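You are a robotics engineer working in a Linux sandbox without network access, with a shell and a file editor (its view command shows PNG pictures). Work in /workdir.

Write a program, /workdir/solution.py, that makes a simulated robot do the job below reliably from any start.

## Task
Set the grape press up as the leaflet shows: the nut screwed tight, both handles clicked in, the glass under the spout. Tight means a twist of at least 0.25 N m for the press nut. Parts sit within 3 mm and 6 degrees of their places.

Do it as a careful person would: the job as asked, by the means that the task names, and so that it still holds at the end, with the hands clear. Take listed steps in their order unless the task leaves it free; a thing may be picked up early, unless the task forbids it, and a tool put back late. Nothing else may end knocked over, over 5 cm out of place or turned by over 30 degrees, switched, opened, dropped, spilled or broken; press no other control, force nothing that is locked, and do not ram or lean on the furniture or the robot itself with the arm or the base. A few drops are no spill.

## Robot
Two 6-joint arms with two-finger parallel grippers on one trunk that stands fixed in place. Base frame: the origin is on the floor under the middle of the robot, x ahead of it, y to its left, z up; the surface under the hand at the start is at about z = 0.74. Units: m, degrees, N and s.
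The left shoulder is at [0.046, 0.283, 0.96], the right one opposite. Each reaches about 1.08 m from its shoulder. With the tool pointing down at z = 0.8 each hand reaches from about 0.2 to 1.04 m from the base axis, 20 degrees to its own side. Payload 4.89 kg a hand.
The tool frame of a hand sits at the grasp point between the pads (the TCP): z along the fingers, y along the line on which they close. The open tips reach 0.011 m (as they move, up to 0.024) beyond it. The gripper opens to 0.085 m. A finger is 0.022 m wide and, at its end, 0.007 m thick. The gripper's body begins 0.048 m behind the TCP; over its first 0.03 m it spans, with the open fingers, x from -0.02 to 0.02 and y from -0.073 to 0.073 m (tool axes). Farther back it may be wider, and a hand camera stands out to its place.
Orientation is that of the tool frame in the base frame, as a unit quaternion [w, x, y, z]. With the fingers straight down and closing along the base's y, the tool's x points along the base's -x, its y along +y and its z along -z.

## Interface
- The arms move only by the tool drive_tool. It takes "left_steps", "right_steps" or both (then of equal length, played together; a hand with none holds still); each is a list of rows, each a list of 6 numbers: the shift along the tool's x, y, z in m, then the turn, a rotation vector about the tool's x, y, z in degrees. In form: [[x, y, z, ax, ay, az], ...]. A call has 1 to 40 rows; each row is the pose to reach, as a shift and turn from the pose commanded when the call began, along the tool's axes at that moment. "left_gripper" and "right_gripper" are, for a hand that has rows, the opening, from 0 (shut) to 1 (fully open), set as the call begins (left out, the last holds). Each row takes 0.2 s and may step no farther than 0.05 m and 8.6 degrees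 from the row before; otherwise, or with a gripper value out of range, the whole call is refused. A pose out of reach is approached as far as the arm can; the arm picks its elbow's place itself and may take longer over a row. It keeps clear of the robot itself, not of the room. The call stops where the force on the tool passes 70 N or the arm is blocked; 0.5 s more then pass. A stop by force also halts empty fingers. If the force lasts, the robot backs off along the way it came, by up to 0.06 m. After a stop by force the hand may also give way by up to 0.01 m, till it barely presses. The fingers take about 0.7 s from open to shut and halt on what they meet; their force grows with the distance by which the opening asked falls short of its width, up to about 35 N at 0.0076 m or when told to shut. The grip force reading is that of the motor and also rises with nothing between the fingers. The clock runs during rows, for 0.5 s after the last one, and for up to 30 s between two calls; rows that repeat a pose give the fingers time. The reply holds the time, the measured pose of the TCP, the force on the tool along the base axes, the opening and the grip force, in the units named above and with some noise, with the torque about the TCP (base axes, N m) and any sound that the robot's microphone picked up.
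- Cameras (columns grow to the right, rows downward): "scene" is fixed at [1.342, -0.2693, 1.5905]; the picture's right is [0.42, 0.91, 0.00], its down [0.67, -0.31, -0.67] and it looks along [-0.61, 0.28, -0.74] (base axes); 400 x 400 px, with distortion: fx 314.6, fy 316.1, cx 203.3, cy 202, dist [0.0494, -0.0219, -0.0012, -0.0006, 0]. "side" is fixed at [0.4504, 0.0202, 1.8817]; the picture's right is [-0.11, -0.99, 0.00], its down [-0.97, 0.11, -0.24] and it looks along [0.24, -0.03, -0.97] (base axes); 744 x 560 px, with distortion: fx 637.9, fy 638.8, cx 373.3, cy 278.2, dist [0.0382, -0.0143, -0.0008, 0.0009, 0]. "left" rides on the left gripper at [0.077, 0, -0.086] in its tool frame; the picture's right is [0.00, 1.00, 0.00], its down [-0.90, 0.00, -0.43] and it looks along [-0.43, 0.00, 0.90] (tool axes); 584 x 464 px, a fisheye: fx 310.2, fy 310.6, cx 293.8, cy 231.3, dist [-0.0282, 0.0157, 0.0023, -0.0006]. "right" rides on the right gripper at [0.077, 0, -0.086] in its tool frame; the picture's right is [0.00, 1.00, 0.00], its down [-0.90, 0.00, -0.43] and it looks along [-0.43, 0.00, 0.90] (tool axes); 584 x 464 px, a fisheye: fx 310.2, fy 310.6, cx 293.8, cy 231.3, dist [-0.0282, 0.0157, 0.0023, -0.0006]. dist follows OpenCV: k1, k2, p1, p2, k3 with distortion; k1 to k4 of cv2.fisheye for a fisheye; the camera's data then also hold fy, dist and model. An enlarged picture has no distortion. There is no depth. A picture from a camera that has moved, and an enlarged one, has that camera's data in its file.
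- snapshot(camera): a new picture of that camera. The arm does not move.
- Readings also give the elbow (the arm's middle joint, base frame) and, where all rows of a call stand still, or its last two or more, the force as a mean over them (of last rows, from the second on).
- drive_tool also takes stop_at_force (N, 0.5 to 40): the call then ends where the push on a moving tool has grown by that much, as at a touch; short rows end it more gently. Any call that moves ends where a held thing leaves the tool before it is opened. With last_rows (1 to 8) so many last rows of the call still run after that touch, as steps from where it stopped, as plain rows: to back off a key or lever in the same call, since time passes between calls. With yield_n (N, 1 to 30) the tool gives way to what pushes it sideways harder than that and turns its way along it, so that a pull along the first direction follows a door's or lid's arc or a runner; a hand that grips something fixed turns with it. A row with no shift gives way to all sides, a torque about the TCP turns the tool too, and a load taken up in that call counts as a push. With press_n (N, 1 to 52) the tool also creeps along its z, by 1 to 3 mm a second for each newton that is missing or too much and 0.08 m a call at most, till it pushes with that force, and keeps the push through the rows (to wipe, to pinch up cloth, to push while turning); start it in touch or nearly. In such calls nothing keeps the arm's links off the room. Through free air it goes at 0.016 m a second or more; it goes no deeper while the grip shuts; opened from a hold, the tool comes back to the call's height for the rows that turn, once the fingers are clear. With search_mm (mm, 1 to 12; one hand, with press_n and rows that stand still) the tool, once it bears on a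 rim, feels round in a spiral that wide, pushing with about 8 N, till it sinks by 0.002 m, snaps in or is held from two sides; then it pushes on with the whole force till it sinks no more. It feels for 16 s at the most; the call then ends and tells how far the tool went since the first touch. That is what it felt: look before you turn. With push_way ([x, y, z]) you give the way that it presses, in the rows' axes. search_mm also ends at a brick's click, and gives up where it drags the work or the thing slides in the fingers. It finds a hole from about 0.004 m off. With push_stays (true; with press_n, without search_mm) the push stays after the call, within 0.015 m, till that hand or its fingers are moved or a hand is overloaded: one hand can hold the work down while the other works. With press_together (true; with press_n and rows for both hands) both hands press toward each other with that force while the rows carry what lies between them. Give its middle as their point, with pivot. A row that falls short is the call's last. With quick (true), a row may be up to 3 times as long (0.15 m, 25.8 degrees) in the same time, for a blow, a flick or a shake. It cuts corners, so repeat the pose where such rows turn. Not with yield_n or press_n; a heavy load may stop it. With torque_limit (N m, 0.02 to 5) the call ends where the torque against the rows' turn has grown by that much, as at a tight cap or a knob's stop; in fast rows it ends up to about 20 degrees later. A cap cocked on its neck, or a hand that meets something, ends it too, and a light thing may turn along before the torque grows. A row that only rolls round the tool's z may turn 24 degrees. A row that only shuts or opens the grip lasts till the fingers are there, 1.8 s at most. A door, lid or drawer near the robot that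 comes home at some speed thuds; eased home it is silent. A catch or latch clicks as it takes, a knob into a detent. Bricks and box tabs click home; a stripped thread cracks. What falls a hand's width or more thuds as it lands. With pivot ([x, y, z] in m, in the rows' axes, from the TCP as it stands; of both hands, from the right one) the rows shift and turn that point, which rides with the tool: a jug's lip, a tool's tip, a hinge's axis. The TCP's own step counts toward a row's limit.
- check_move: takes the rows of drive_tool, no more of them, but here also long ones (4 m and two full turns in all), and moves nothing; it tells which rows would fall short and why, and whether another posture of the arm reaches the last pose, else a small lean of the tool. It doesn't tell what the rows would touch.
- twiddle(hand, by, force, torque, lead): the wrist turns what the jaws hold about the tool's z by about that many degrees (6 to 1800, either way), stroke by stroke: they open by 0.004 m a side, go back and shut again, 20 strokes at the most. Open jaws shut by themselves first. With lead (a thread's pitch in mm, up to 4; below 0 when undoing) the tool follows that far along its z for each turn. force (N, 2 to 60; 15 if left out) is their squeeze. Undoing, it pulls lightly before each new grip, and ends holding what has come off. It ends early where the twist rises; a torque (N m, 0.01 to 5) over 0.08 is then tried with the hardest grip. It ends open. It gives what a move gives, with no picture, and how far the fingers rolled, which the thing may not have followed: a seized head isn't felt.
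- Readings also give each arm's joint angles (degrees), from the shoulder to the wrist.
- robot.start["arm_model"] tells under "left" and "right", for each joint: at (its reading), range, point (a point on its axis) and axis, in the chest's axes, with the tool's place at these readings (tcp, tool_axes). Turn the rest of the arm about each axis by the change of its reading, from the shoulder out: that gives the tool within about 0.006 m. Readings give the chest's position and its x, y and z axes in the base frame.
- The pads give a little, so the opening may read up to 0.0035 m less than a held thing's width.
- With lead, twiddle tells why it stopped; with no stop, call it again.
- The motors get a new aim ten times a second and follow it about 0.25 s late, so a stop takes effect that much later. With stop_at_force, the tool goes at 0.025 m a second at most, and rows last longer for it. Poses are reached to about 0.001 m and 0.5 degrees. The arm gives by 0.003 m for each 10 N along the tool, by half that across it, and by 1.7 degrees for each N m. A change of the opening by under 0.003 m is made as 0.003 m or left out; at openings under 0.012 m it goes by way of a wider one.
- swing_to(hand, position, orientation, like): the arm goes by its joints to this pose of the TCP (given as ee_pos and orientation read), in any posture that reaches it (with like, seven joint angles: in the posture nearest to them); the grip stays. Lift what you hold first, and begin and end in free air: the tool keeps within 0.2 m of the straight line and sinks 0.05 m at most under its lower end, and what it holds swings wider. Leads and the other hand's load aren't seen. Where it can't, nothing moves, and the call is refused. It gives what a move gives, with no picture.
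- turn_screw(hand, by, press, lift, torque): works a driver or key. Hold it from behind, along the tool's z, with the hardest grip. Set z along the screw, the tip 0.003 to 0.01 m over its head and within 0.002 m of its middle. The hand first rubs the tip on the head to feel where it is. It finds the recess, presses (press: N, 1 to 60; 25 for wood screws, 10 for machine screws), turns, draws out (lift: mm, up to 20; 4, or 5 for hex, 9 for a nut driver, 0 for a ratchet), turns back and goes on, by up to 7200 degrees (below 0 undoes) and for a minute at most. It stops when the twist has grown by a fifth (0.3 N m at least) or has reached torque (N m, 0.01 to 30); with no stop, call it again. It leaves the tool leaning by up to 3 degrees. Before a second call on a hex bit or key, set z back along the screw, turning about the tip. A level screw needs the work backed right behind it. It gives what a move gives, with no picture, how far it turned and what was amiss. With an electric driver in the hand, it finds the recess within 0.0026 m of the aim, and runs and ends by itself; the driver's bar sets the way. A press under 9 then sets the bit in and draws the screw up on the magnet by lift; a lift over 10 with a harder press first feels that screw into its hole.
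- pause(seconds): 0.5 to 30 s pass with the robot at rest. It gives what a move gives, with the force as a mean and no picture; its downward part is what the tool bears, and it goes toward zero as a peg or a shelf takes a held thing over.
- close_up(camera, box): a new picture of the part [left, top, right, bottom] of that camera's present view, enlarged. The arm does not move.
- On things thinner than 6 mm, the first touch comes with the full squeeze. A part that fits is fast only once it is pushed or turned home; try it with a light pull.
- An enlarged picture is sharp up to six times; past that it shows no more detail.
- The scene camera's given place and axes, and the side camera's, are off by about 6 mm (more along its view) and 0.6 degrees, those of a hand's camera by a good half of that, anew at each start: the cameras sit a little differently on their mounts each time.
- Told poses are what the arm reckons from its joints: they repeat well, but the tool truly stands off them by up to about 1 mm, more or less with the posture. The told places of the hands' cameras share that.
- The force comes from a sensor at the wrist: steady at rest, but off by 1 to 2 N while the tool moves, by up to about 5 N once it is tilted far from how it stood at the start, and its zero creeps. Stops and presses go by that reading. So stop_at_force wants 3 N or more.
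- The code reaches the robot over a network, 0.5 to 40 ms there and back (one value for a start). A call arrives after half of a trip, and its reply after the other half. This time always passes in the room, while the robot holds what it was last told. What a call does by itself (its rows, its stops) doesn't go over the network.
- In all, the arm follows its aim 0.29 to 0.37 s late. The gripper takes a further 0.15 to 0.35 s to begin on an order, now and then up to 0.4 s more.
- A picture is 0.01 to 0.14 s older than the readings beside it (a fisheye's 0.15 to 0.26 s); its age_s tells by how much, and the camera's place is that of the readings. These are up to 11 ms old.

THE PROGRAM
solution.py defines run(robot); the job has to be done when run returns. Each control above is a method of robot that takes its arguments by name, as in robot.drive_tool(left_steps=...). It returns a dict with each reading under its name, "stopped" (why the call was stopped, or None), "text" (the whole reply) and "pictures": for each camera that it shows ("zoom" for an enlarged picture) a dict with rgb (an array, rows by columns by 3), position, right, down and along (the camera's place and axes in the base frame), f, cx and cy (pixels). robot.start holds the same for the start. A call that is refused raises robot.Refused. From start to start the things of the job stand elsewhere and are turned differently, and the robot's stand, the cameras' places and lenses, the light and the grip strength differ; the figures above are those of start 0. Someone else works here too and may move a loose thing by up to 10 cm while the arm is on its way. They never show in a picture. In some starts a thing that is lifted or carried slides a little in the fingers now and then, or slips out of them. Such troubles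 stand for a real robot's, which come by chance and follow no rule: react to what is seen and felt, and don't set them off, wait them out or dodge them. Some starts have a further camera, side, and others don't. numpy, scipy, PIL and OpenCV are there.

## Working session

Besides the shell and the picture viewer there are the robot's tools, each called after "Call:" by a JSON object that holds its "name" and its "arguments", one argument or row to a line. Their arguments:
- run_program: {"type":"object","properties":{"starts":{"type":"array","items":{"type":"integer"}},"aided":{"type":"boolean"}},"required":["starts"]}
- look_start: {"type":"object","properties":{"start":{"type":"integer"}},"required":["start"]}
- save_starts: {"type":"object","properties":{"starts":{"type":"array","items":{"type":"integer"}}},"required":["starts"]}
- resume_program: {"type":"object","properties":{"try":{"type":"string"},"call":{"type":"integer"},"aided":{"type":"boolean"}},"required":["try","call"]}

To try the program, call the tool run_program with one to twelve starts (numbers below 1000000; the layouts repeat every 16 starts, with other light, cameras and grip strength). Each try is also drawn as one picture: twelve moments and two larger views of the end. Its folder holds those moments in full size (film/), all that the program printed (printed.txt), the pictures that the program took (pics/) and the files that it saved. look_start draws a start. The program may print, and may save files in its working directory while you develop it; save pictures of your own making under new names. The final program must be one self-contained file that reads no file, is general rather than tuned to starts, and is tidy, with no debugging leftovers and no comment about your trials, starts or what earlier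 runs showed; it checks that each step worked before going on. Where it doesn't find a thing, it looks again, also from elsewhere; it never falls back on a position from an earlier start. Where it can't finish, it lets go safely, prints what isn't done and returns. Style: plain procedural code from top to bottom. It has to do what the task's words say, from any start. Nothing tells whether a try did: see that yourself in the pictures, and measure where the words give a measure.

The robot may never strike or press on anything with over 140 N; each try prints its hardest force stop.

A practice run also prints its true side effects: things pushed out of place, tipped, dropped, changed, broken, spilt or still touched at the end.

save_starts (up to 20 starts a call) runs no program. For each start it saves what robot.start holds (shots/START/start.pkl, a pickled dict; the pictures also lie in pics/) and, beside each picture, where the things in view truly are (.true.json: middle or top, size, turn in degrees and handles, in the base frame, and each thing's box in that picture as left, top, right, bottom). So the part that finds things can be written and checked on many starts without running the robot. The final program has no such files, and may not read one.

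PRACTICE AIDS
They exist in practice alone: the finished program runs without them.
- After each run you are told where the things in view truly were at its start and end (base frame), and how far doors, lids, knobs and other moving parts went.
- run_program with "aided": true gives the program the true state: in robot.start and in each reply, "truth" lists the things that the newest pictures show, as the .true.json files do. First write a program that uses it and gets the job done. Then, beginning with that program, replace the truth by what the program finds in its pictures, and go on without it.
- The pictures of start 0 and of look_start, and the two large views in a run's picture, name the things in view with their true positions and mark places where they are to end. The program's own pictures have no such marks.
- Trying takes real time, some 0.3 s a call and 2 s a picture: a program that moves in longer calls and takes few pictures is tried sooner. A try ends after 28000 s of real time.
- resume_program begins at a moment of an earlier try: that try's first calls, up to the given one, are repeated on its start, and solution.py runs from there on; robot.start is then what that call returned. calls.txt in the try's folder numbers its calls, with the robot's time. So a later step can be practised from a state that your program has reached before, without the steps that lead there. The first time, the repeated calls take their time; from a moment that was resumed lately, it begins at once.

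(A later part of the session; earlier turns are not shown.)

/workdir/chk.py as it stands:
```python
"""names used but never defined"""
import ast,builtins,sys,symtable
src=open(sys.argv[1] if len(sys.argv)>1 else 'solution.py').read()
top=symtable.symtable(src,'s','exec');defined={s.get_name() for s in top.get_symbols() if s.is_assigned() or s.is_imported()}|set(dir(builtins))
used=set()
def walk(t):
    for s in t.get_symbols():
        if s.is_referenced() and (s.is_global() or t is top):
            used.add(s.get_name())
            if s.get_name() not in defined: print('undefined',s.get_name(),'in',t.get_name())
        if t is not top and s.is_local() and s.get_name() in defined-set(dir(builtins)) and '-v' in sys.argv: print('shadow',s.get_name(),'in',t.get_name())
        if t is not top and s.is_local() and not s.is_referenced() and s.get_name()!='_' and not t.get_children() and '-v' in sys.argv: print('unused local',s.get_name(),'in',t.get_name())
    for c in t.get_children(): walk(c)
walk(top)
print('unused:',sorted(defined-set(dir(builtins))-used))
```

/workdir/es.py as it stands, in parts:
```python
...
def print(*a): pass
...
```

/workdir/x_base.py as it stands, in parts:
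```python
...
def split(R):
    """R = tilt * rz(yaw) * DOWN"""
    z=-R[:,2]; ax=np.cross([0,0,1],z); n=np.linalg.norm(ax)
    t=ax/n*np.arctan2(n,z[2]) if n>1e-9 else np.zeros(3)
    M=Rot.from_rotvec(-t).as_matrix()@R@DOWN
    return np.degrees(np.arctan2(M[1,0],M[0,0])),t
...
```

Call:
{"name": "run_program", "arguments": {
  "starts": [184,185,186,187,188,189,190,191,192,193,194,195],
  "aided": false
}}

```text
start 184: the program ran to its end; ended at 1231 s after 560 calls; force stops 0; side effects: none; picture: runs/035_start184/film.png
truly, at the start (base frame, m): grape press middle [0.671, 0.059, 0.853], turned -9.0 degrees; half round board middle [0.623, 0.266, 0.766], turned -179.0 degrees; half round board middle [0.579, -0.144, 0.766], turned -91.0 degrees; notched block middle [0.842, 0.227, 0.761], turned 178.0 degrees; notched block middle [0.695, -0.174, 0.761], turned -85.0 degrees; notched block middle [0.76, 0.277, 0.761], turned -90.0 degrees; notched block middle [0.754, -0.154, 0.761], turned -112.0 degrees; thrust plate middle [0.659, 0.393, 0.762], turned -111.0 degrees; brass grate middle [0.73, -0.296, 0.771], turned -85.0 degrees; tasting glass middle [0.553, -0.304, 0.766], turned -153.0 degrees; press nut middle [0.888, -0.236, 0.758], turned -116.0 degrees; press handle middle [0.82, 0.431, 0.761], turned -146.0 degrees; press handle middle [0.72, 0.265, 0.761], turned 142.0 degrees; pale press parts board middle [0.73, 0.332, 0.754], turned -90.0 degrees; dark press parts board middle [0.725, -0.226, 0.752], turned -85.0 degrees
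truly, at the end (base frame, m): grape press middle [0.671, 0.059, 0.853], turned -9.0 degrees; half round board middle [0.632, 0.035, 0.884], turned 171.0 degrees; half round board middle [0.641, 0.095, 0.884], turned -9.0 degrees; notched block middle [0.63, 0.039, 0.915], turned 172.0 degrees; notched block middle [0.608, 0.069, 0.902], turned 81.0 degrees; notched block middle [0.662, 0.062, 0.902], turned -100.0 degrees; notched block middle [0.639, 0.092, 0.915], turned 171.0 degrees; thrust plate middle [0.636, 0.065, 0.934], turned -146.0 degrees; brass grate middle [0.727, 0.05, 0.837], turned 171.0 degrees; tasting glass middle [0.767, 0.043, 0.78], turned -3.0 degrees; press nut middle [0.636, 0.065, 0.956], turned 144.0 degrees; press handle middle [0.675, 0.037, 0.979], turned -148.0 degrees; press handle middle [0.597, 0.093, 0.979], turned 166.0 degrees
truly, parts that move: blue gift box left inner wall turns from 90 (shut) to 0 (open) degrees: 0 at the start, 0 to 0 on the way, 0 at the end
The nut is tight at 0.43 N m.
A handle has clicked in.
A handle has clicked in.
The press is set up.

start 185: the program ran to its end; ended at 1378 s after 626 calls; force stops 0; side effects: none; picture: runs/035_start185/film.png
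truly, at the start (base frame, m): grape press middle [0.68, -0.05, 0.853], turned -90.0 degrees; half round board middle [0.559, 0.188, 0.766], turned -91.0 degrees; half round board middle [0.511, -0.31, 0.763], turned -174.0 degrees; notched block middle [0.634, 0.19, 0.761], turned -91.0 degrees; notched block middle [0.651, -0.314, 0.761], turned 121.0 degrees; notched block middle [0.777, 0.316, 0.761], turned -172.0 degrees; notched block middle [0.731, -0.25, 0.761], turned -100.0 degrees; thrust plate middle [0.538, 0.341, 0.762], turned 82.0 degrees; brass grate middle [0.679, -0.408, 0.771], turned -88.0 degrees; tasting glass middle [0.51, -0.453, 0.766], turned 52.0 degrees; press nut middle [0.811, -0.426, 0.764], turned -176.0 degrees; press handle middle [0.727, 0.159, 0.761], turned 122.0 degrees; press handle middle [0.681, 0.248, 0.761], turned -173.0 degrees; dark press parts board middle [0.677, -0.338, 0.752], turned -88.0 degrees; pale press parts board middle [0.66, 0.244, 0.754], turned -91.0 degrees
truly, at the end (base frame, m): grape press middle [0.68, -0.05, 0.853], turned -90.0 degrees; half round board middle [0.65, -0.015, 0.884], turned 90.0 degrees; half round board middle [0.711, -0.016, 0.884], turned -90.0 degrees; notched block middle [0.681, -0.043, 0.902], turned -1.0 degrees; notched block middle [0.707, -0.016, 0.915], turned -90.0 degrees; notched block middle [0.653, -0.015, 0.915], turned 89.0 degrees; notched block middle [0.681, 0.012, 0.902], turned 180.0 degrees; thrust plate middle [0.679, -0.015, 0.934], turned 49.0 degrees; brass grate middle [0.68, -0.106, 0.837], turned 90.0 degrees; tasting glass middle [0.68, -0.148, 0.78], turned 155.0 degrees; press nut middle [0.68, -0.015, 0.956], turned -146.0 degrees; press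 handle middle [0.72, 0.012, 0.979], turned 161.0 degrees; press handle middle [0.64, -0.042, 0.979], turned 144.0 degrees; dark press parts board middle [0.677, -0.338, 0.752], turned -88.0 degrees
Setback: the half round board has moved
Setback: the notched block has slipped out of the fingers
The nut is tight at 0.54 N m.
A handle has clicked in.
A handle has clicked in.
The press is set up.

start 186: the program ran to its end; ended at 1184 s after 540 calls; force stops 0; side effects: none; picture: runs/035_start186/film.png
truly, at the start (base frame, m): grape press middle [0.692, -0.07, 0.853], turned -176.0 degrees; half round board middle [0.563, 0.148, 0.763], turned 4.0 degrees; half round board middle [0.614, -0.3, 0.766], turned -3.0 degrees; notched block middle [0.762, 0.343, 0.761], turned 173.0 degrees; notched block middle [0.746, -0.258, 0.761], turned -73.0 degrees; notched block middle [0.752, 0.226, 0.761], turned 95.0 degrees; notched block middle [0.843, -0.264, 0.761], turned 163.0 degrees; thrust plate middle [0.586, 0.31, 0.762], turned -163.0 degrees; brass grate middle [0.745, -0.406, 0.771], turned -90.0 degrees; tasting glass middle [0.603, -0.412, 0.778], turned 179.0 degrees; press nut middle [0.879, -0.408, 0.764], turned -10.0 degrees; press handle middle [0.796, 0.178, 0.761], turned 116.0 degrees; press handle middle [0.907, 0.236, 0.749], turned 28.0 degrees; dark press parts board middle [0.746, -0.336, 0.752], turned -90.0 degrees; pale press parts board middle [0.726, 0.233, 0.754], turned -90.0 degrees
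truly, at the end (base frame, m): grape press middle [0.691, -0.071, 0.853], turned -176.0 degrees; half round board middle [0.728, -0.099, 0.884], turned -176.0 degrees; half round board middle [0.724, -0.038, 0.884], turned 4.0 degrees; notched block middle [0.725, -0.041, 0.915], turned 4.0 degrees; notched block middle [0.7, -0.071, 0.902], turned -86.0 degrees; notched block middle [0.728, -0.095, 0.915], turned -175.0 degrees; notched block middle [0.753, -0.067, 0.902], turned 93.0 degrees; thrust plate middle [0.726, -0.068, 0.934], turned 158.0 degrees; brass grate middle [0.635, -0.075, 0.837], turned 4.0 degrees; tasting glass middle [0.594, -0.077, 0.78], turned -168.0 degrees; press nut middle [0.726, -0.068, 0.956], turned -24.0 degrees; press handle middle [0.77, -0.088, 0.979], turned 117.0 degrees; press handle middle [0.683, -0.049, 0.979], turned -86.0 degrees
The nut is tight at 0.45 N m.
A handle has clicked in.
A handle has clicked in.
The press is set up.

start 187: the program ran to its end; ended at 1529 s after 675 calls; force stops 0; side effects: none; picture: runs/035_start187/film.png
truly, at the start (base frame, m): grape press middle [0.582, 0.043, 0.853], turned -2.0 degrees; half round board middle [0.478, 0.305, 0.766], turned 10.0 degrees; half round board middle [0.435, -0.226, 0.754], turned -149.0 degrees; notched block middle [0.639, 0.458, 0.761], turned -50.0 degrees; notched block middle [0.653, -0.18, 0.761], turned -9.0 degrees; notched block middle [0.683, 0.239, 0.761], turned 155.0 degrees; notched block middle [0.782, -0.182, 0.759], turned 16.0 degrees; thrust plate middle [0.5, 0.471, 0.762], turned 125.0 degrees; brass grate middle [0.62, -0.301, 0.771], turned -94.0 degrees; tasting glass middle [0.502, -0.348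, 0.778], turned 110.0 degrees; press nut middle [0.747, -0.317, 0.764], turned 85.0 degrees; press handle middle [0.765, 0.449, 0.756], turned 60.0 degrees; press handle middle [0.604, 0.365, 0.761], turned 124.0 degrees; pale press parts board middle [0.609, 0.352, 0.754], turned -91.0 degrees; dark press parts board middle [0.624, -0.231, 0.752], turned -94.0 degrees; press leaflet middle [0.929, 0.262, 0.873], turned -82.0 degrees
truly, at the end (base frame, m): grape press middle [0.582, 0.043, 0.853], turned -2.0 degrees; half round board middle [0.547, 0.075, 0.884], turned -2.0 degrees; half round board middle [0.546, 0.014, 0.884], turned 179.0 degrees; notched block middle [0.548, 0.072, 0.915], turned -1.0 degrees; notched block middle [0.52, 0.045, 0.902], turned 89.0 degrees; notched block middle [0.575, 0.044, 0.902], turned 89.0 degrees; notched block middle [0.547, 0.017, 0.915], turned -1.0 degrees; thrust plate middle [0.548, 0.045, 0.934], turned 86.0 degrees; brass grate middle [0.639, 0.042, 0.837], turned -2.0 degrees; tasting glass middle [0.68, 0.041, 0.78], turned -90.0 degrees; press nut middle [0.547, 0.044, 0.956], turned -29.0 degrees; press handle middle [0.505, 0.067, 0.979], turned 23.0 degrees; press handle middle [0.589, 0.021, 0.979], turned 170.0 degrees; pale press parts board middle [0.609, 0.352, 0.754], turned -91.0 degrees
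truly, parts that move: blue gift box back wall turns from 90 (shut) to 0 (open) degrees: -0 at the start, -0 to -0 on the way, -0 at the end; blue gift box left inner wall turns from 90 (shut) to 0 (open) degrees: 0 at the start, 0 to 0 on the way, 0 at the end; blue gift box left back ear turns from 90 (shut) to 0 (open) degrees: 0 at the start, 0 to 0 on the way, 0 at the end; blue gift box left lid wing turns from 90 (shut) to 0 (open) degrees: 0 at the start, 0 to 0 on the way, 0 at the end
The nut is tight at 0.49 N m.
A handle has clicked in.
A handle has clicked in.
Setback: the glass has moved
The press is set up.

start 188: the program ran to its end; ended at 1484 s after 642 calls; force stops 0; side effects: none; picture: runs/035_start188/film.png
truly, at the start (base frame, m): grape press middle [0.738, -0.121, 0.853], turned 0.0 degrees; half round board middle [0.556, 0.106, 0.762], turned -172.0 degrees; half round board middle [0.522, -0.38, 0.76], turned 175.0 degrees; notched block middle [0.681, 0.123, 0.761], turned 35.0 degrees; notched block middle [0.73, -0.349, 0.761], turned 44.0 degrees; notched block middle [0.77, 0.167, 0.761], turned 98.0 degrees; notched block middle [0.83, -0.332, 0.761], turned 39.0 degrees; thrust plate middle [0.659, 0.273, 0.762], turned -28.0 degrees; brass grate middle [0.711, -0.44, 0.771], turned -88.0 degrees; tasting glass middle [0.626, -0.474, 0.778], turned -132.0 degrees; press nut middle [0.752, -0.512, 0.758], turned -176.0 degrees; press handle middle [0.852, 0.116, 0.761], turned 162.0 degrees; press handle middle [0.795, 0.302, 0.761], turned -179.0 degrees; pale press parts board middle [0.73, 0.174, 0.754], turned -91.0 degrees; dark press parts board middle [0.708, -0.37, 0.752], turned -88.0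 degrees
truly, at the end (base frame, m): grape press middle [0.738, -0.121, 0.853], turned 0.0 degrees; half round board middle [0.703, -0.152, 0.884], turned 180.0 degrees; half round board middle [0.703, -0.091, 0.884], turned 0.0 degrees; notched block middle [0.731, -0.122, 0.902], turned -89.0 degrees; notched block middle [0.705, -0.148, 0.915], turned 1.0 degrees; notched block middle [0.703, -0.094, 0.915], turned -179.0 degrees; notched block middle [0.677, -0.121, 0.902], turned -89.0 degrees; thrust plate middle [0.702, -0.122, 0.934], turned -65.0 degrees; brass grate middle [0.795, -0.12, 0.837], turned -180.0 degrees; tasting glass middle [0.838, -0.121, 0.78], turned 55.0 degrees; press nut middle [0.703, -0.121, 0.956], turned 152.0 degrees; press handle middle [0.746, -0.144, 0.979], turned 115.0 degrees; press handle middle [0.661, -0.099, 0.979], turned 19.0 degrees; dark press parts board middle [0.708, -0.37, 0.752], turned -88.0 degrees
truly, parts that move: blue gift box left outer wall turns from 90 (shut) to 0 (open) degrees: -0 at the start, -0 to -0 on the way, -0 at the end; blue gift box left back ear turns from 90 (shut) to 0 (open) degrees: 0 at the start, 0 to 0 on the way, 0 at the end; blue gift box left front ear turns from 90 (shut) to 0 (open) degrees: -0 at the start, -0 to -0 on the way, -0 at the end; blue gift box left lid wing turns from 90 (shut) to 0 (open) degrees: 0 at the start, 0 to 0 on the way, 0 at the end
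Setback: the half round board has slipped out of the fingers
Setback: the half round board has slipped out of the fingers
Setback: the notched block has moved
The nut is tight at 0.48 N m.
A handle has clicked in.
Setback: the handle has slipped out of the fingers
Setback: the handle has slipped out of the fingers
A handle has clicked in.
The press is set up.

start 189: the program ran to its end; ended at 1372 s after 631 calls; force stops 0; side effects: none; picture: runs/035_start189/film.png
truly, at the start (base frame, m): grape press middle [0.63, 0.1, 0.853], turned -90.0 degrees; half round board middle [0.447, 0.265, 0.76], turned 103.0 degrees; half round board middle [0.492, -0.092, 0.766], turned 89.0 degrees; notched block middle [0.668, 0.343, 0.761], turned -18.0 degrees; notched block middle [0.77, -0.047, 0.76], turned -121.0 degrees; notched block middle [0.792, 0.302, 0.749], turned 97.0 degrees; notched block middle [0.708, -0.138, 0.761], turned 158.0 degrees; thrust plate middle [0.446, 0.494, 0.758], turned 6.0 degrees; brass grate middle [0.63, -0.252, 0.771], turned -90.0 degrees; tasting glass middle [0.458, -0.246, 0.766], turned -109.0 degrees; press nut middle [0.75, -0.237, 0.764], turned -177.0 degrees; press handle middle [0.646, 0.438, 0.761], turned 161.0 degrees; press handle middle [0.578, 0.43, 0.761], turned -178.0 degrees; pale press parts board middle [0.613, 0.394, 0.754], turned -88.0 degrees; dark press parts board middle [0.63, -0.182, 0.752], turned -90.0 degrees; press leaflet middle [0.928, 0.303, 0.873], turned -93.0 degrees
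truly, at the end (base frame, m): grape press middle [0.63, 0.1, 0.853], turned -90.0 degrees; half round board middle [0.661, 0.135, 0.884], turned -89.0 degrees; half round board middle [0.6, 0.134, 0.884], turned 90.0 degrees; notched block middle [0.631, 0.108, 0.902], turned 0.0 degrees; notched block middle [0.63, 0.161, 0.902], turned -180.0 degrees; notched block middle [0.657, 0.135, 0.915], turned -89.0 degrees; notched block middle [0.603, 0.134, 0.915], turned -90.0 degrees; thrust plate middle [0.63, 0.134, 0.934], turned -46.0 degrees; brass grate middle [0.63, 0.043, 0.837], turned -90.0 degrees; tasting glass middle [0.63, 0.001, 0.78], turned -34.0 degrees; press nut middle [0.63, 0.135, 0.956], turned -120.0 degrees; press handle middle [0.606, 0.093, 0.979], turned 136.0 degrees; press handle middle [0.654, 0.176, 0.979], turned -164.0 degrees; pale press parts board middle [0.613, 0.394, 0.754], turned -88.0 degrees
The nut is tight at 0.51 N m.
A handle has clicked in.
A handle has clicked in.
The press is set up.

start 190: the program ran to its end; ended at 1174 s after 536 calls; force stops 0; side effects: none; picture: runs/035_start190/film.png
truly, at the start (base frame, m): grape press middle [0.68, -0.05, 0.853], turned -90.0 degrees; half round board middle [0.489, 0.165, 0.754], turned -100.0 degrees; half round board middle [0.503, -0.233, 0.761], turned 112.0 degrees; notched block middle [0.757, 0.334, 0.761], turned -85.0 degrees; notched block middle [0.635, -0.308, 0.761], turned 94.0 degrees; notched block middle [0.685, 0.218, 0.761], turned 3.0 degrees; notched block middle [0.803, -0.275, 0.761], turned -150.0 degrees; thrust plate middle [0.529, 0.293, 0.761], turned -146.0 degrees; brass grate middle [0.662, -0.414,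 0.771], turned -92.0 degrees; tasting glass middle [0.544, -0.417, 0.778], turned -124.0 degrees; press nut middle [0.769, -0.458, 0.764], turned -45.0 degrees; press handle middle [0.68, 0.262, 0.761], turned -135.0 degrees; press handle middle [0.804, 0.334, 0.761], turned -163.0 degrees; pale press parts board middle [0.68, 0.232, 0.754], turned -90.0 degrees; dark press parts board middle [0.665, -0.344, 0.752], turned -92.0 degrees
truly, at the end (base frame, m): grape press middle [0.68, -0.05, 0.853], turned -90.0 degrees; half round board middle [0.649, -0.014, 0.884], turned 90.0 degrees; half round board middle [0.71, -0.016, 0.884], turned -90.0 degrees; notched block middle [0.653, -0.015, 0.915], turned 90.0 degrees; notched block middle [0.707, -0.015, 0.915], turned -90.0 degrees; notched block middle [0.679, -0.042, 0.902], turned 0.0 degrees; notched block middle [0.679, 0.012, 0.902], turned -180.0 degrees; thrust plate middle [0.68, -0.015, 0.934], turned -174.0 degrees; brass grate middle [0.68, -0.107, 0.837], turned 90.0 degrees; tasting glass middle [0.68, -0.148, 0.78], turned -18.0 degrees; press nut middle [0.68, -0.015, 0.956], turned 61.0 degrees; press handle middle [0.656, -0.057, 0.979], turned 142.0 degrees; press handle middle [0.703, 0.027, 0.979], turned 174.0 degrees; dark press parts board middle [0.665, -0.344, 0.752], turned -92.0 degrees
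truly, parts that move: blue gift box front wall turns from 90 (shut) to 0 (open) degrees: 0 at the start, 0 to 0 on the way, 0 at the end; blue gift box right front ear turns from 90 (shut) to 0 (open) degrees: -0 at the start, -0 to -0 on the way, -0 at the end; blue gift box left inner wall turns from 90 (shut) to 0 (open) degrees: 0 at the start, 0 to 0 on the way, 0 at the end
The nut is tight at 0.55 N m.
A handle has clicked in.
A handle has clicked in.
The press is set up.

start 191: the program ran to its end; ended at 1191 s after 534 calls; force stops 0; side effects: none; picture: runs/035_start191/film.png
truly, at the start (base frame, m): grape press middle [0.63, -0.05, 0.853], turned -90.0 degrees; half round board middle [0.49, 0.189, 0.766], turned 133.0 degrees; half round board middle [0.488, -0.313, 0.766], turned -38.0 degrees; notched block middle [0.718, 0.212, 0.761], turned 84.0 degrees; notched block middle [0.777, -0.44, 0.761], turned -11.0 degrees; notched block middle [0.613, 0.205, 0.761], turned 160.0 degrees; notched block middle [0.682, -0.247, 0.761], turned 163.0 degrees; thrust plate middle [0.519, 0.345, 0.762], turned -5.0 degrees; brass grate middle [0.63, -0.402, 0.771], turned -90.0 degrees; tasting glass middle [0.552, -0.442, 0.778], turned -78.0 degrees; press nut middle [0.743, -0.351, 0.764], turned -17.0 degrees; press handle middle [0.59, 0.288, 0.761], turned -156.0 degrees; press handle middle [0.692, 0.304, 0.761], turned 103.0 degrees; pale press parts board middle [0.614, 0.237, 0.754], turned -89.0 degrees; dark press parts board middle [0.63, -0.332, 0.752], turned -90.0 degrees
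truly, at the end (base frame, m): grape press middle [0.63, -0.05, 0.853], turned -90.0 degrees; half round board middle [0.661, -0.016, 0.884], turned -90.0 degrees; half round board middle [0.6, -0.015, 0.884], turned 90.0 degrees; notched block middle [0.656, -0.015, 0.915], turned -90.0 degrees; notched block middle [0.603, -0.016, 0.915], turned 90.0 degrees; notched block middle [0.629, -0.042, 0.902], turned -180.0 degrees; notched block middle [0.63, 0.012, 0.902], turned -180.0 degrees; thrust plate middle [0.629, -0.015, 0.934], turned -52.0 degrees; brass grate middle [0.63, -0.107, 0.837], turned 90.0 degrees; tasting glass middle [0.63, -0.147, 0.78], turned 25.0 degrees; press nut middle [0.63, -0.015, 0.956], turned 63.0 degrees; press handle middle [0.652, 0.028, 0.979], turned 145.0 degrees; press handle middle [0.608, -0.058, 0.979], turned 53.0 degrees; dark press parts board middle [0.63, -0.332, 0.752], turned -90.0 degrees
The nut is tight at 0.44 N m.
A handle has clicked in.
A handle has clicked in.
The press is set up.

start 192: the program ran to its end; ended at 1282 s after 568 calls; force stops 0; side effects: none; picture: runs/035_start192/film.png
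truly, at the start (base frame, m): grape press middle [0.666, -0.011, 0.853], turned 177.0 degrees; half round board middle [0.611, 0.258, 0.759], turned 96.0 degrees; half round board middle [0.622, -0.211, 0.764], turned -40.0 degrees; notched block middle [0.823, 0.386, 0.761], turned 0.0 degrees; notched block middle [0.761, -0.249, 0.761], turned 66.0 degrees; notched block middle [0.819, 0.333, 0.761], turned -172.0 degrees; notched block middle [0.908, -0.163, 0.761], turned 131.0 degrees; thrust plate middle [0.635, 0.381, 0.761], turned -88.0 degrees; brass grate middle [0.78, -0.352, 0.771], turned -90.0 degrees; tasting glass middle [0.618, -0.375, 0.773], turned -168.0 degrees; press nut middle [0.857, -0.39, 0.764], turned -173.0 degrees; press handle middle [0.919, 0.285, 0.761], turned 116.0 degrees; press handle middle [0.88, 0.233, 0.761], turned 163.0 degrees; dark press parts board middle [0.78, -0.282, 0.752], turned -90.0 degrees
truly, at the end (base frame, m): grape press middle [0.666, -0.011, 0.853], turned 177.0 degrees; half round board middle [0.7, -0.043, 0.884], turned 177.0 degrees; half round board middle [0.702, 0.018, 0.884], turned -3.0 degrees; notched block middle [0.703, 0.014, 0.915], turned 177.0 degrees; notched block middle [0.674, -0.011, 0.902], turned 87.0 degrees; notched block middle [0.699, -0.04, 0.915], turned -3.0 degrees; notched block middle [0.729, -0.013, 0.902], turned 87.0 degrees; thrust plate middle [0.7, -0.012, 0.934], turned -112.0 degrees; brass grate middle [0.609, -0.008, 0.837], turned -3.0 degrees; tasting glass middle [0.568, -0.005, 0.78], turned -152.0 degrees; press nut middle [0.701, -0.013, 0.956], turned 142.0 degrees; press handle middle [0.663, 0.017, 0.979], turned 60.0 degrees; press handle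 middle [0.739, -0.042, 0.979], turned 180.0 degrees
truly, parts that move: blue gift box left back ear turns from 90 (shut) to 0 (open) degrees: 0 at the start, 0 to 0 on the way, 0 at the end; blue gift box left outer wall turns from 90 (shut) to 0 (open) degrees: -0 at the start, -0 to -0 on the way, -0 at the end; blue gift box right front ear turns from 90 (shut) to 0 (open) degrees: -0 at the start, -0 to -0 on the way, -0 at the end; blue gift box left inner wall turns from 90 (shut) to 0 (open) degrees: 0 at the start, 0 to 0 on the way, 0 at the end; blue gift box left wall top turns from 90 (shut) to 0 (open) degrees: 0 at the start, 0 to 0 on the way, 0 at the end; blue gift box right inner wall turns from 90 (shut) to 0 (open) degrees: 0 at the start, 0 to 0 on the way, 0 at the end
Setback: the half round board has moved
The nut is tight at 0.55 N m.
A handle has clicked in.
A handle has clicked in.
The press is set up.

start 193: the program ran to its end; ended at 1295 s after 580 calls; force stops 0; side effects: none; picture: runs/035_start193/film.png
truly, at the start (base frame, m): grape press middle [0.657, -0.058, 0.853], turned -178.0 degrees; half round board middle [0.625, 0.206, 0.766], turned -103.0 degrees; half round board middle [0.544, -0.263, 0.754], turned 128.0 degrees; notched block middle [0.705, 0.177, 0.761], turned -90.0 degrees; notched block middle [0.681, -0.272, 0.761], turned -118.0 degrees; notched block middle [0.809, 0.186, 0.761], turned 38.0 degrees; notched block middle [0.854, -0.267, 0.761], turned -133.0 degrees; thrust plate middle [0.656, 0.339, 0.762], turned 142.0 degrees; brass grate middle [0.737, -0.401, 0.771], turned -96.0 degrees; tasting glass middle [0.652, -0.393, 0.778], turned -96.0 degrees; press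 nut middle [0.825, -0.417, 0.764], turned 2.0 degrees; press handle middle [0.883, 0.3, 0.756], turned -11.0 degrees; press handle middle [0.796, 0.301, 0.761], turned -136.0 degrees; pale press parts board middle [0.73, 0.232, 0.754], turned -90.0 degrees; dark press parts board middle [0.743, -0.332, 0.752], turned -96.0 degrees
truly, at the end (base frame, m): grape press middle [0.657, -0.058, 0.853], turned -178.0 degrees; half round board middle [0.691, -0.027, 0.884], turned 2.0 degrees; half round board middle [0.693, -0.088, 0.884], turned -179.0 degrees; notched block middle [0.665, -0.058, 0.902], turned -88.0 degrees; notched block middle [0.691, -0.03, 0.915], turned -178.0 degrees; notched block middle [0.694, -0.083, 0.915], turned 2.0 degrees; notched block middle [0.719, -0.057, 0.902], turned -88.0 degrees; thrust plate middle [0.693, -0.058, 0.934], turned 125.0 degrees; brass grate middle [0.601, -0.06, 0.837], turned 2.0 degrees; tasting glass middle [0.559, -0.061, 0.78], turned -92.0 degrees; press nut middle [0.692, -0.058, 0.956], turned -30.0 degrees; press handle middle [0.651, -0.034, 0.979], turned 160.0 degrees; press handle middle [0.734, -0.081, 0.979], turned 172.0 degrees
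truly, parts that move: blue gift box left back ear turns from 90 (shut) to 0 (open) degrees: 0 at the start, 0 to 0 on the way, 0 at the end; blue gift box left lid wing turns from 90 (shut) to 0 (open) degrees: 0 at the start, 0 to 0 on the way, 0 at the end; blue gift box right front ear turns from 90 (shut) to 0 (open) degrees: -0 at the start, -0 to -0 on the way, -0 at the end
Setback: the fingers didn't get round the notched block
The nut is tight at 0.54 N m.
A handle has clicked in.
A handle has clicked in.
The press is set up.

start 194: the program ran to its end; ended at 1322 s after 587 calls; force stops 0; side effects: none; picture: runs/035_start194/film.png
truly, at the start (base frame, m): grape press middle [0.647, 0.052, 0.853], turned -1.0 degrees; half round board middle [0.497, 0.238, 0.76], turned 46.0 degrees; half round board middle [0.561, -0.135, 0.766], turned -168.0 degrees; notched block middle [0.81, 0.28, 0.761], turned 48.0 degrees; notched block middle [0.803, -0.204, 0.761], turned 92.0 degrees; notched block middle [0.795, 0.4, 0.761], turned 136.0 degrees; notched block middle [0.716, -0.213, 0.761], turned 91.0 degrees; thrust plate middle [0.543, 0.393, 0.762], turned 166.0 degrees; brass grate middle [0.662, -0.299, 0.771], turned -93.0 degrees; tasting glass middle [0.526, -0.31, 0.778], turned -156.0 degrees; press nut middle [0.799, -0.327, 0.764], turned 25.0 degrees; press handle middle [0.691, 0.28, 0.761], turned 165.0 degrees; press handle middle [0.745, 0.252, 0.761], turned -169.0 degrees; dark press parts board middle [0.665, -0.229, 0.752], turned -93.0 degrees; pale press parts board middle [0.68, 0.332, 0.754], turned -90.0 degrees
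truly, at the end (base frame, m): grape press middle [0.647, 0.052, 0.853], turned -1.0 degrees; half round board middle [0.611, 0.022, 0.884], turned 178.0 degrees; half round board middle [0.613, 0.082, 0.884], turned -1.0 degrees; notched block middle [0.585, 0.053, 0.902], turned -92.0 degrees; notched block middle [0.613, 0.079, 0.915], turned -1.0 degrees; notched block middle [0.611, 0.026, 0.915], turned 179.0 degrees; notched block middle [0.639, 0.051, 0.902], turned 89.0 degrees; thrust plate middle [0.612, 0.053, 0.934], turned 123.0 degrees; brass grate middle [0.703, 0.052, 0.837], turned 179.0 degrees; tasting glass middle [0.745, 0.05, 0.78], turned 6.0 degrees; press nut middle [0.612, 0.052, 0.956], turned -54.0 degrees; press handle middle [0.583, 0.091, 0.979], turned 148.0 degrees; press handle middle [0.64, 0.013, 0.979], turned 148.0 degrees; pale press parts board middle [0.68, 0.332, 0.754], turned -90.0 degrees
truly, parts that move: blue gift box left inner wall turns from 90 (shut) to 0 (open) degrees: 0 at the start, 0 to 0 on the way, 0 at the end
Setback: the half round board has slipped out of the fingers
The nut is tight at 0.53 N m.
A handle has clicked in.
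A handle has clicked in.
The press is set up.

start 195: the program ran to its end; ended at 1405 s after 627 calls; force stops 0; side effects: none; picture: runs/035_start195/film.png
truly, at the start (base frame, m): grape press middle [0.63, 0.1, 0.853], turned -90.0 degrees; half round board middle [0.491, 0.363, 0.766], turned -19.0 degrees; half round board middle [0.442, -0.081, 0.754], turned 87.0 degrees; notched block middle [0.62, 0.342, 0.761], turned 73.0 degrees; notched block middle [0.587, -0.093, 0.761], turned -166.0 degrees; notched block middle [0.765, 0.329, 0.761], turned 60.0 degrees; notched block middle [0.726, -0.269, 0.761], turned 157.0 degrees; thrust plate middle [0.517, 0.471, 0.762], turned 115.0 degrees; brass grate middle [0.63, -0.252, 0.771], turned -90.0 degrees; tasting glass middle [0.532, -0.308, 0.778], turned -72.0 degrees; press nut middle [0.76, -0.14, 0.764], turned -115.0 degrees; press handle middle [0.687, 0.314, 0.761], turned 109.0 degrees; press handle middle [0.698, 0.391, 0.761], turned -166.0 degrees; dark press parts board middle [0.63, -0.182, 0.752], turned -90.0 degrees; pale press parts board middle [0.63, 0.382, 0.754], turned -90.0 degrees; press leaflet middle [0.915, 0.295, 0.873], turned -91.0 degrees
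truly, at the end (base frame, m): grape press middle [0.63, 0.1, 0.853], turned -90.0 degrees; half round board middle [0.66, 0.135, 0.884], turned -90.0 degrees; half round board middle [0.599, 0.134, 0.884], turned 90.0 degrees; notched block middle [0.629, 0.108, 0.902], turned 0.0 degrees; notched block middle [0.629, 0.163, 0.902], turned 179.0 degrees; notched block middle [0.657, 0.135, 0.915], turned 90.0 degrees; notched block middle [0.604, 0.136, 0.915], turned -91.0 degrees; thrust plate middle [0.63, 0.135, 0.934], turned 84.0 degrees; brass grate middle [0.63, 0.044, 0.837], turned -90.0 degrees; tasting glass middle [0.631, 0.002, 0.78], turned 22.0 degrees; press nut middle [0.63, 0.135, 0.956], turned -144.0 degrees; press handle middle [0.669, 0.164, 0.979], turned 163.0 degrees; press handle middle [0.591, 0.107, 0.979], turned 151.0 degrees; pale press parts board middle [0.63, 0.382, 0.754], turned -90.0 degrees
truly, parts that move: blue gift box left inner wall turns from 90 (shut) to 0 (open) degrees: 0 at the start, 0 to 0 on the way, 0 at the end; blue gift box left lid wing turns from 90 (shut) to 0 (open) degrees: 0 at the start, 0 to 0 on the way, 0 at the end
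Setback: the thrust plate has slipped out of the fingers
Setback: the thrust plate has slipped out of the fingers
The nut is tight at 0.52 N m.
A handle has clicked in.
A handle has clicked in.
The press is set up.
```

```bash
cd /workdir && cp solution.py final_035.py && cmp solution.py runs/035_start184/solution.py && echo same; ls runs/035_start188; ls runs/035_start188/film | head -20; tail -3 runs/035_start188/calls.txt; grep -l "truly" -r runs/035_start188 2>/dev/null | head
cat > ends.py <<'E'
"""true end poses (as told by run_program) in the press's frame"""
import numpy as np
# press; 2 halves; 4 blocks; plate; grate; glass; nut; 2 handles: x y z (mm) yaw
D={
184:"671 59 853 -9;632 35 884 171;641 95 884 -9;630 39 915 172;608 69 902 81;662 62 902 -100;639 92 915 171;636 65 934 -146;727 50 837 171;767 43 780 -3;636 65 956 144;675 37 979 0;597 93 979 0",
185:"680 -50 853 -90;650 -15 884 90;711 -16 884 -90;681 -43 902 -1;707 -16 915 -90;653 -15 915 89;681 12 902 180;679 -15 934 49;680 -106 837 90;680 -148 780 155;680 -15 956 -146;720 12 979 0;640 -42 979 0",
186:"691 -71 853 -176;728 -99 884 -176;724 -38 884 4;725 -41 915 4;700 -71 902 -86;728 -95 915 -175;753 -67 902 93;726 -68 934 158;635 -75 837 4;594 -77 780 0;726 -68 956 -24;770 -88 979 0;683 -49 979 0",
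187:"582 43 853 -2;547 75 884 -2;546 14 884 179;548 72 915 -1;520 45 902 89;575 44 902 89;547 17 915 -1;548 45 934 86;639 42 837 -2;680 41 780 0;547 44 956 -29;505 67 979 0;589 21 979 0",
188:"738 -121 853 0;703 -152 884 180;703 -91 884 0;731 -122 902 -89;705 -148 915 1;703 -94 915 -179;677 -121 902 -89;702 -122 934 0;795 -120 837 -180;838 -121 780 0;703 -121 956 152;746 -144 979 0;661 -99 979 0",
189:"630 100 853 -90;661 135 884 -89;600 134 884 90;631 108 902 0;630 161 902 -180;657 135 915 -89;603 134 915 -90;630 134 934 0;630 43 837 -90;630 1 780 0;630 135 956 -120;606 93 979 0;654 176 979 0",
190:"680 -50 853 -90;649 -14 884 90;710 -16 884 -90;653 -15 915 90;707 -15 915 -90;679 -42 902 0;679 12 902 -180;680 -15 934 0;680 -107 837 90;680 -148 780 0;680 -15 956 61;656 -57 979 0;703 27 979 0",
191:"630 -50 853 -90;661 -16 884 -90;600 -15 884 90;656 -15 915 -90;603 -16 915 90;629 -42 902 -180;630 12 902 -180;629 -15 934 0;630 -107 837 90;630 -147 780 0;630 -15 956 63;652 28 979 0;608 -58 979 0",
192:"666 -11 853 177;700 -43 884 177;702 18 884 -3;703 14 915 177;674 -11 902 87;699 -40 915 -3;729 -13 902 87;700 -12 934 0;609 -8 837 -3;568 -5 780 0;701 -13 956 142;663 17 979 0;739 -42 979 0",
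193:"657 -58 853 -178;691 -27 884 2;693 -88 884 -179;665 -58 902 -88;691 -30 915 -178;694 -83 915 2;719 -57 902 -88;693 -58 934 0;601 -60 837 2;559 -61 780 0;692 -58 956 -30;651 -34 979 0;734 -81 979 0",
194:"647 52 853 -1;611 22 884 178;613 82 884 -1;585 53 902 -92;613 79 915 -1;611 26 915 179;639 51 902 89;612 53 934 0;703 52 837 179;745 50 780 0;612 52 956 -54;583 91 979 0;640 13 979 0",
195:"630 100 853 -90;660 135 884 -90;599 134 884 90;629 108 902 0;629 163 902 179;657 135 915 90;604 136 915 -91;630 135 934 0;630 44 837 -90;631 2 780 0;630 135 956 -144;669 164 979 0;591 107 979 0"}
R=lambda a:np.array([[np.cos(np.radians(a)),-np.sin(np.radians(a))],[np.sin(np.radians(a)),np.cos(np.radians(a))]])
for s,t in D.items():
    a=np.array([r.split() for r in t.split(';')],float);p=a[0];o=p[:2]-R(p[3])@(35,0)
    xy=(a[1:,:2]-o)@R(p[3]);z=a[1:,2];yaw=a[1:,3]-p[3];n=R(yaw[9])@(48,0)
    seats=[[(0,30.3,884,0),(0,-30.3,884,0)]]*2+[[(27,0,902,90),(-27,0,902,90),(0,27,915,0),(0,-27,915,0)]]*4+[[(0,0,934,None)],[(92.5,0,837,0)],[(133,0,780,None)],[(0,0,956,None)]]+[[(*n,979,None),(*-n,979,None)]]*2
    d=[];ang=[];used=set()
    for k,c in enumerate(seats):
        b=min(c,key=lambda q:np.linalg.norm(np.r_[xy[k],z[k]]-q[:3]));used.add((round(b[0]),round(b[1]),b[2]))
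        d.append(np.linalg.norm(np.r_[xy[k],z[k]]-b[:3]));ang.append(0 if b[3] is None else abs((yaw[k]-b[3]+90)%180-90))
    print(s,'seats filled',len(used),'worst %.1f mm'%max(d),'worst turn %.0f deg'%max(ang),np.round(d,1))
E
python ends.py
```

```text
same
calls.txt
film
film.png
pics
printed.txt
solution.py
00_0s.png
01_41s.png
02_80s.png
03_134s.png
04_225s.png
05_318s.png
06_487s.png
07_675s.png
08_935s.png
09_1094s.png
10_1283s.png
11_1484s.png
640 1477.9 s drive_tool
641 1477.9 s close_up
642 1484.4 s drive_tool
runs/035_start188/solution.py
184 seats filled 12 worst 2.5 mm worst turn 1 deg [0.5 0.6 2.5 1.8 2.1 1.9 0.7 0.8 1.  0.7 0.8 0.7]
185 seats filled 12 worst 1.5 mm worst turn 1 deg [0.3 1.2 1.4 1.  0.  1.  1.  1.5 0.  0.  0.3 0.3]
186 seats filled 12 worst 1.4 mm worst turn 1 deg [0.2 0.4 1.2 1.2 0.5 0.4 0.6 1.4 1.1 0.6 0.2 0.9]
187 seats filled 12 worst 1.4 mm worst turn 1 deg [1.2 0.1 0.8 0.2 1.2 1.  1.3 1.1 1.4 0.2 0.5 0. ]
188 seats filled 12 worst 2.0 mm worst turn 1 deg [0.7 0.3 1.4 2.  0.  1.  1.4 1.1 2.  0.  0.8 0.7]
189 seats filled 12 worst 1.0 mm worst turn 1 deg [0.7 1.  1.  1.  0.  1.  1.  0.5 1.  0.  0.4 0.6]
190 seats filled 12 worst 1.2 mm worst turn 0 deg [1.2 1.  0.  0.  1.  1.  0.  0.5 0.  0.  0.7 0.3]
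191 seats filled 12 worst 1.2 mm worst turn 0 deg [1.2 0.3 1.  1.  1.  0.  1.  0.5 1.  0.  0.3 0.3]
192 seats filled 12 worst 1.7 mm worst turn 0 deg [0.6 0.8 0.6 0.4 0.6 1.7 1.3 0.4 0.9 0.2 0.3 0.4]
193 seats filled 12 worst 1.6 mm worst turn 1 deg [0.5 0.9 0.3 0.2 1.3 1.2 1.6 1.5 0.4 1.2 1.4 0.5]
194 seats filled 12 worst 1.8 mm worst turn 1 deg [0.6 1.  0.1 0.8 0.7 1.1 0.4 1.8 0.3 0.6 0.9 0.8]
195 seats filled 12 worst 1.5 mm worst turn 1 deg [0.3 1.2 1.  1.4 0.  1.4 0.  1.5 1.  0.  0.8 0.3]
```

View /workdir/runs/035_start188/film.png

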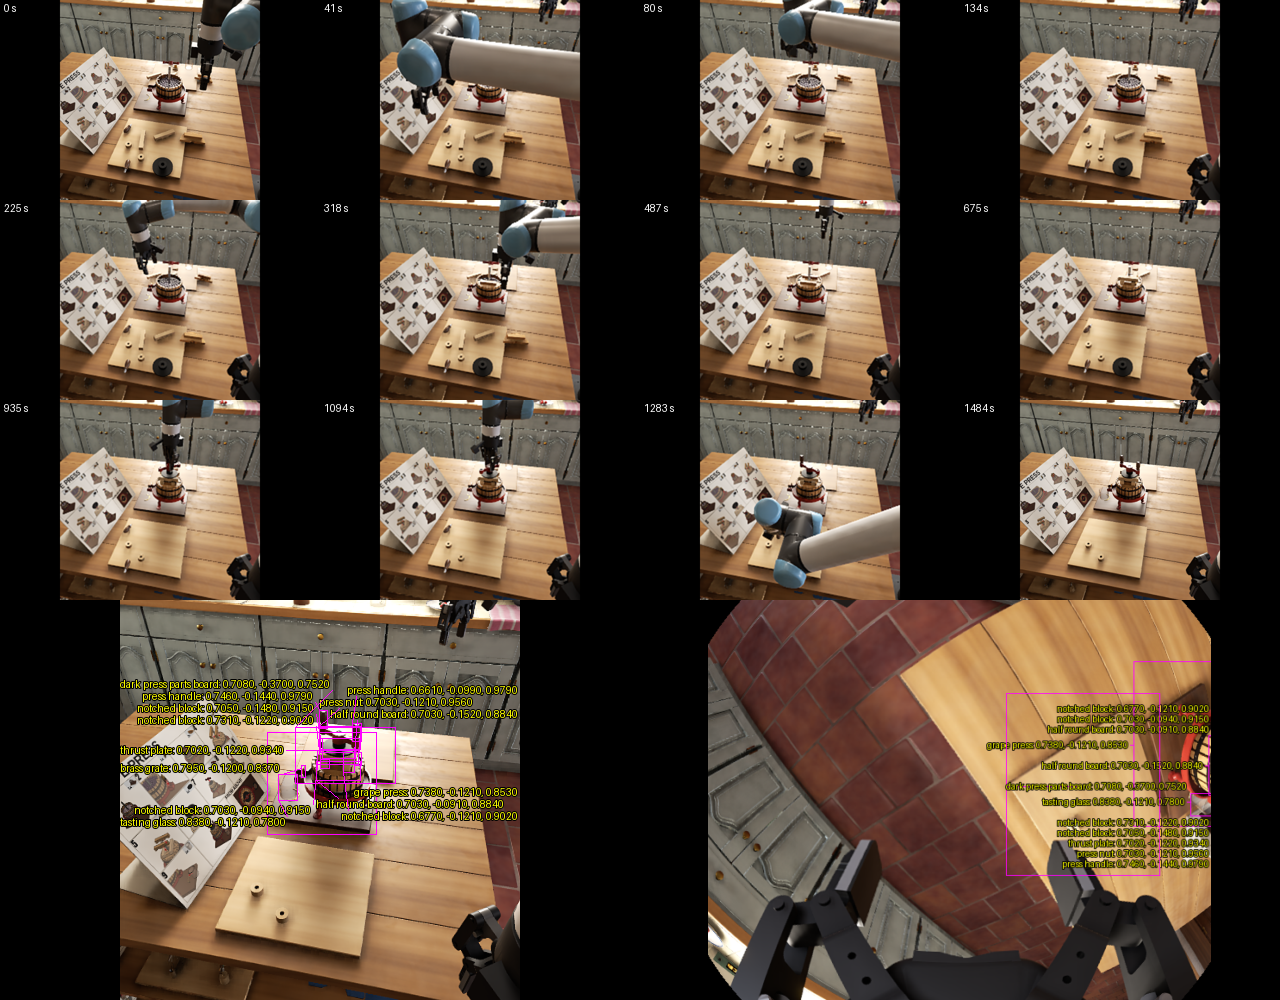

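```bash
cd /workdir && python - <<'E'
import cv2,glob,numpy as np
ims=[]
for s in range(184,196):
    im=cv2.imread(sorted(glob.glob(f'runs/035_start{s}/film/*.png'))[-1]);h,w=im.shape[:2];k=420/max(h,w)
    t=np.zeros((420,420,3),np.uint8);r=cv2.resize(im,None,fx=k,fy=k,interpolation=cv2.INTER_AREA)[:420,:420];t[:r.shape[0],:r.shape[1]]=r
    cv2.putText(t,str(s),(5,24),0,0.8,(0,255,0),2);ims.append(t)
cv2.imwrite('v/ends.png',np.vstack([np.hstack(ims[i:i+4]) for i in (0,4,8)]))
E
python chk.py solution.py; cmp solution.py final_035.py && echo "solution.py is the tested file"
grep -n -i "open(\|pickle\|truth\|#dev\|imread\|imwrite\|trial\|earlier run\|start [0-9]\|time.sleep" solution.py; echo "--- comments other than section rules:"; grep -n "#" solution.py | grep -v -- "# -----"; echo "--- prints:"; grep -n "print(" solution.py; echo; grep -h "Setback" runs/035_start*/printed.txt | sort | uniq -c
```

```text
unused: ['run']
solution.py is the tested file
--- comments other than section rules:
--- prints:
650:def footprint(volume, model, pose, scale):
696:        cv2.fillConvexPoly(best, footprint(volume, kind.model, matches[-1], 0.6 if kind.model.radius < 0.1 else 0.1), 0)
721:    outline = footprint(volume, thing.model, thing.pose, 1)
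1950:            print("The", part.kind.name, "isn't in its place.")
2018:    print(f"The nut is tight at {felt:.2f} N m.")
2040:    print("A handle has clicked in." if snapped else "A handle is pressed home.")
2187:            print("Setback:", setback)
2201:            print("Setback:", setback)
2209:        print("Not done: the", seat.kind.name, "isn't", "fastened." if occupant(job, seat) else "in its place.")
2210:    print("The press is set up." if checked else "Not done: the last check of the whole.")

      1 Setback: the fingers didn't get round the notched block
      1 Setback: the glass has moved
      2 Setback: the half round board has moved
      3 Setback: the half round board has slipped out of the fingers
      2 Setback: the handle has slipped out of the fingers
      1 Setback: the notched block has moved
      1 Setback: the notched block has slipped out of the fingers
      2 Setback: the thrust plate has slipped out of the fingers
```

View /workdir/v/ends.png

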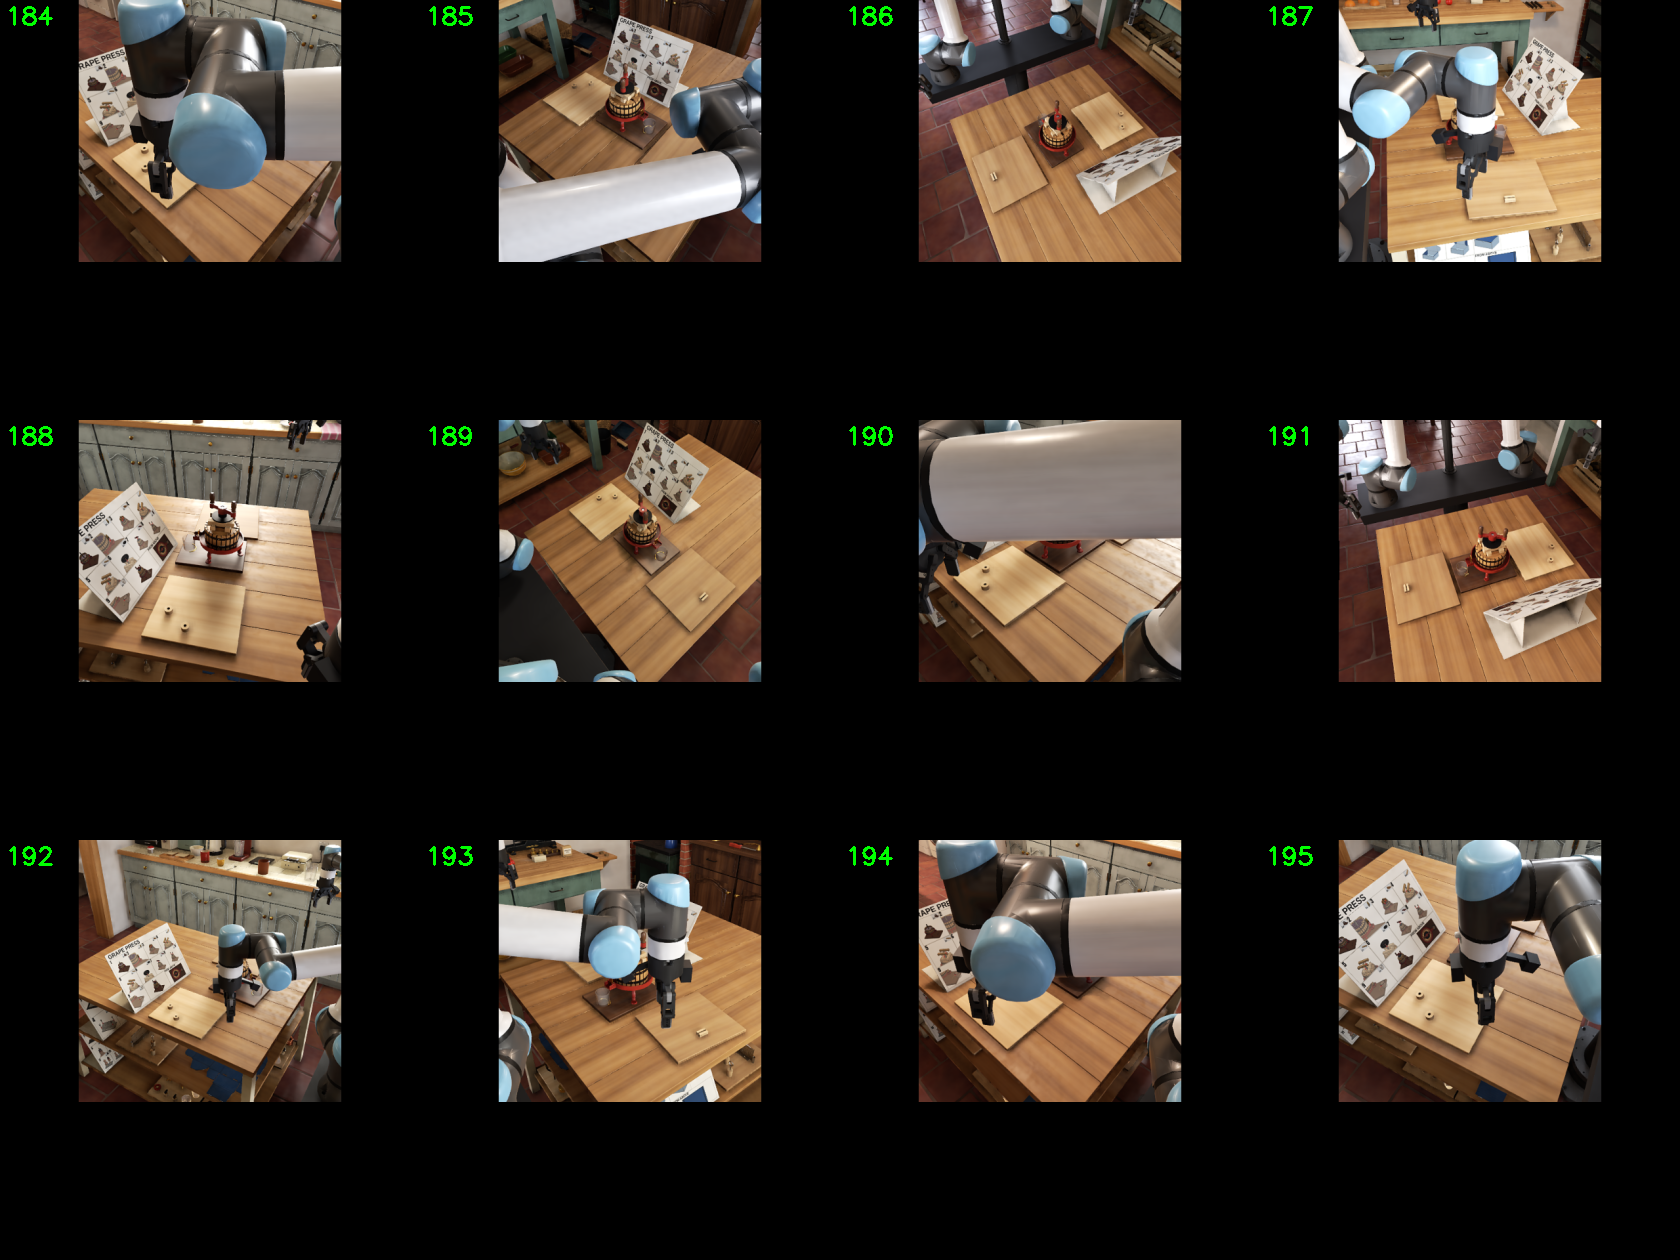

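```bash
cd /workdir && ls runs/035_start184/pics | tail -4; python - <<'E'
import cv2,glob,re,numpy as np
cols=[]
for s in (184,187,190,192,193,194,195):
    f=sorted((p for p in glob.glob(f'runs/035_start{s}/pics/*') if p.endswith(('.png','.jpg'))),key=lambda p:int(re.findall(r'(\d+)',p.split('/')[-1])[0]))
    ims=[cv2.resize(cv2.imread(p),(260,260),interpolation=cv2.INTER_AREA) for p in (f[-7],f[-5],f[-1])]
    cv2.putText(ims[0],str(s),(5,24),0,0.8,(0,255,0),2);cols.append(np.vstack(ims))
cv2.imwrite('v/ends2.png',np.hstack(cols))
E
```

```text
612_zoom.json
612_zoom.png
614_zoom.json
614_zoom.png
```

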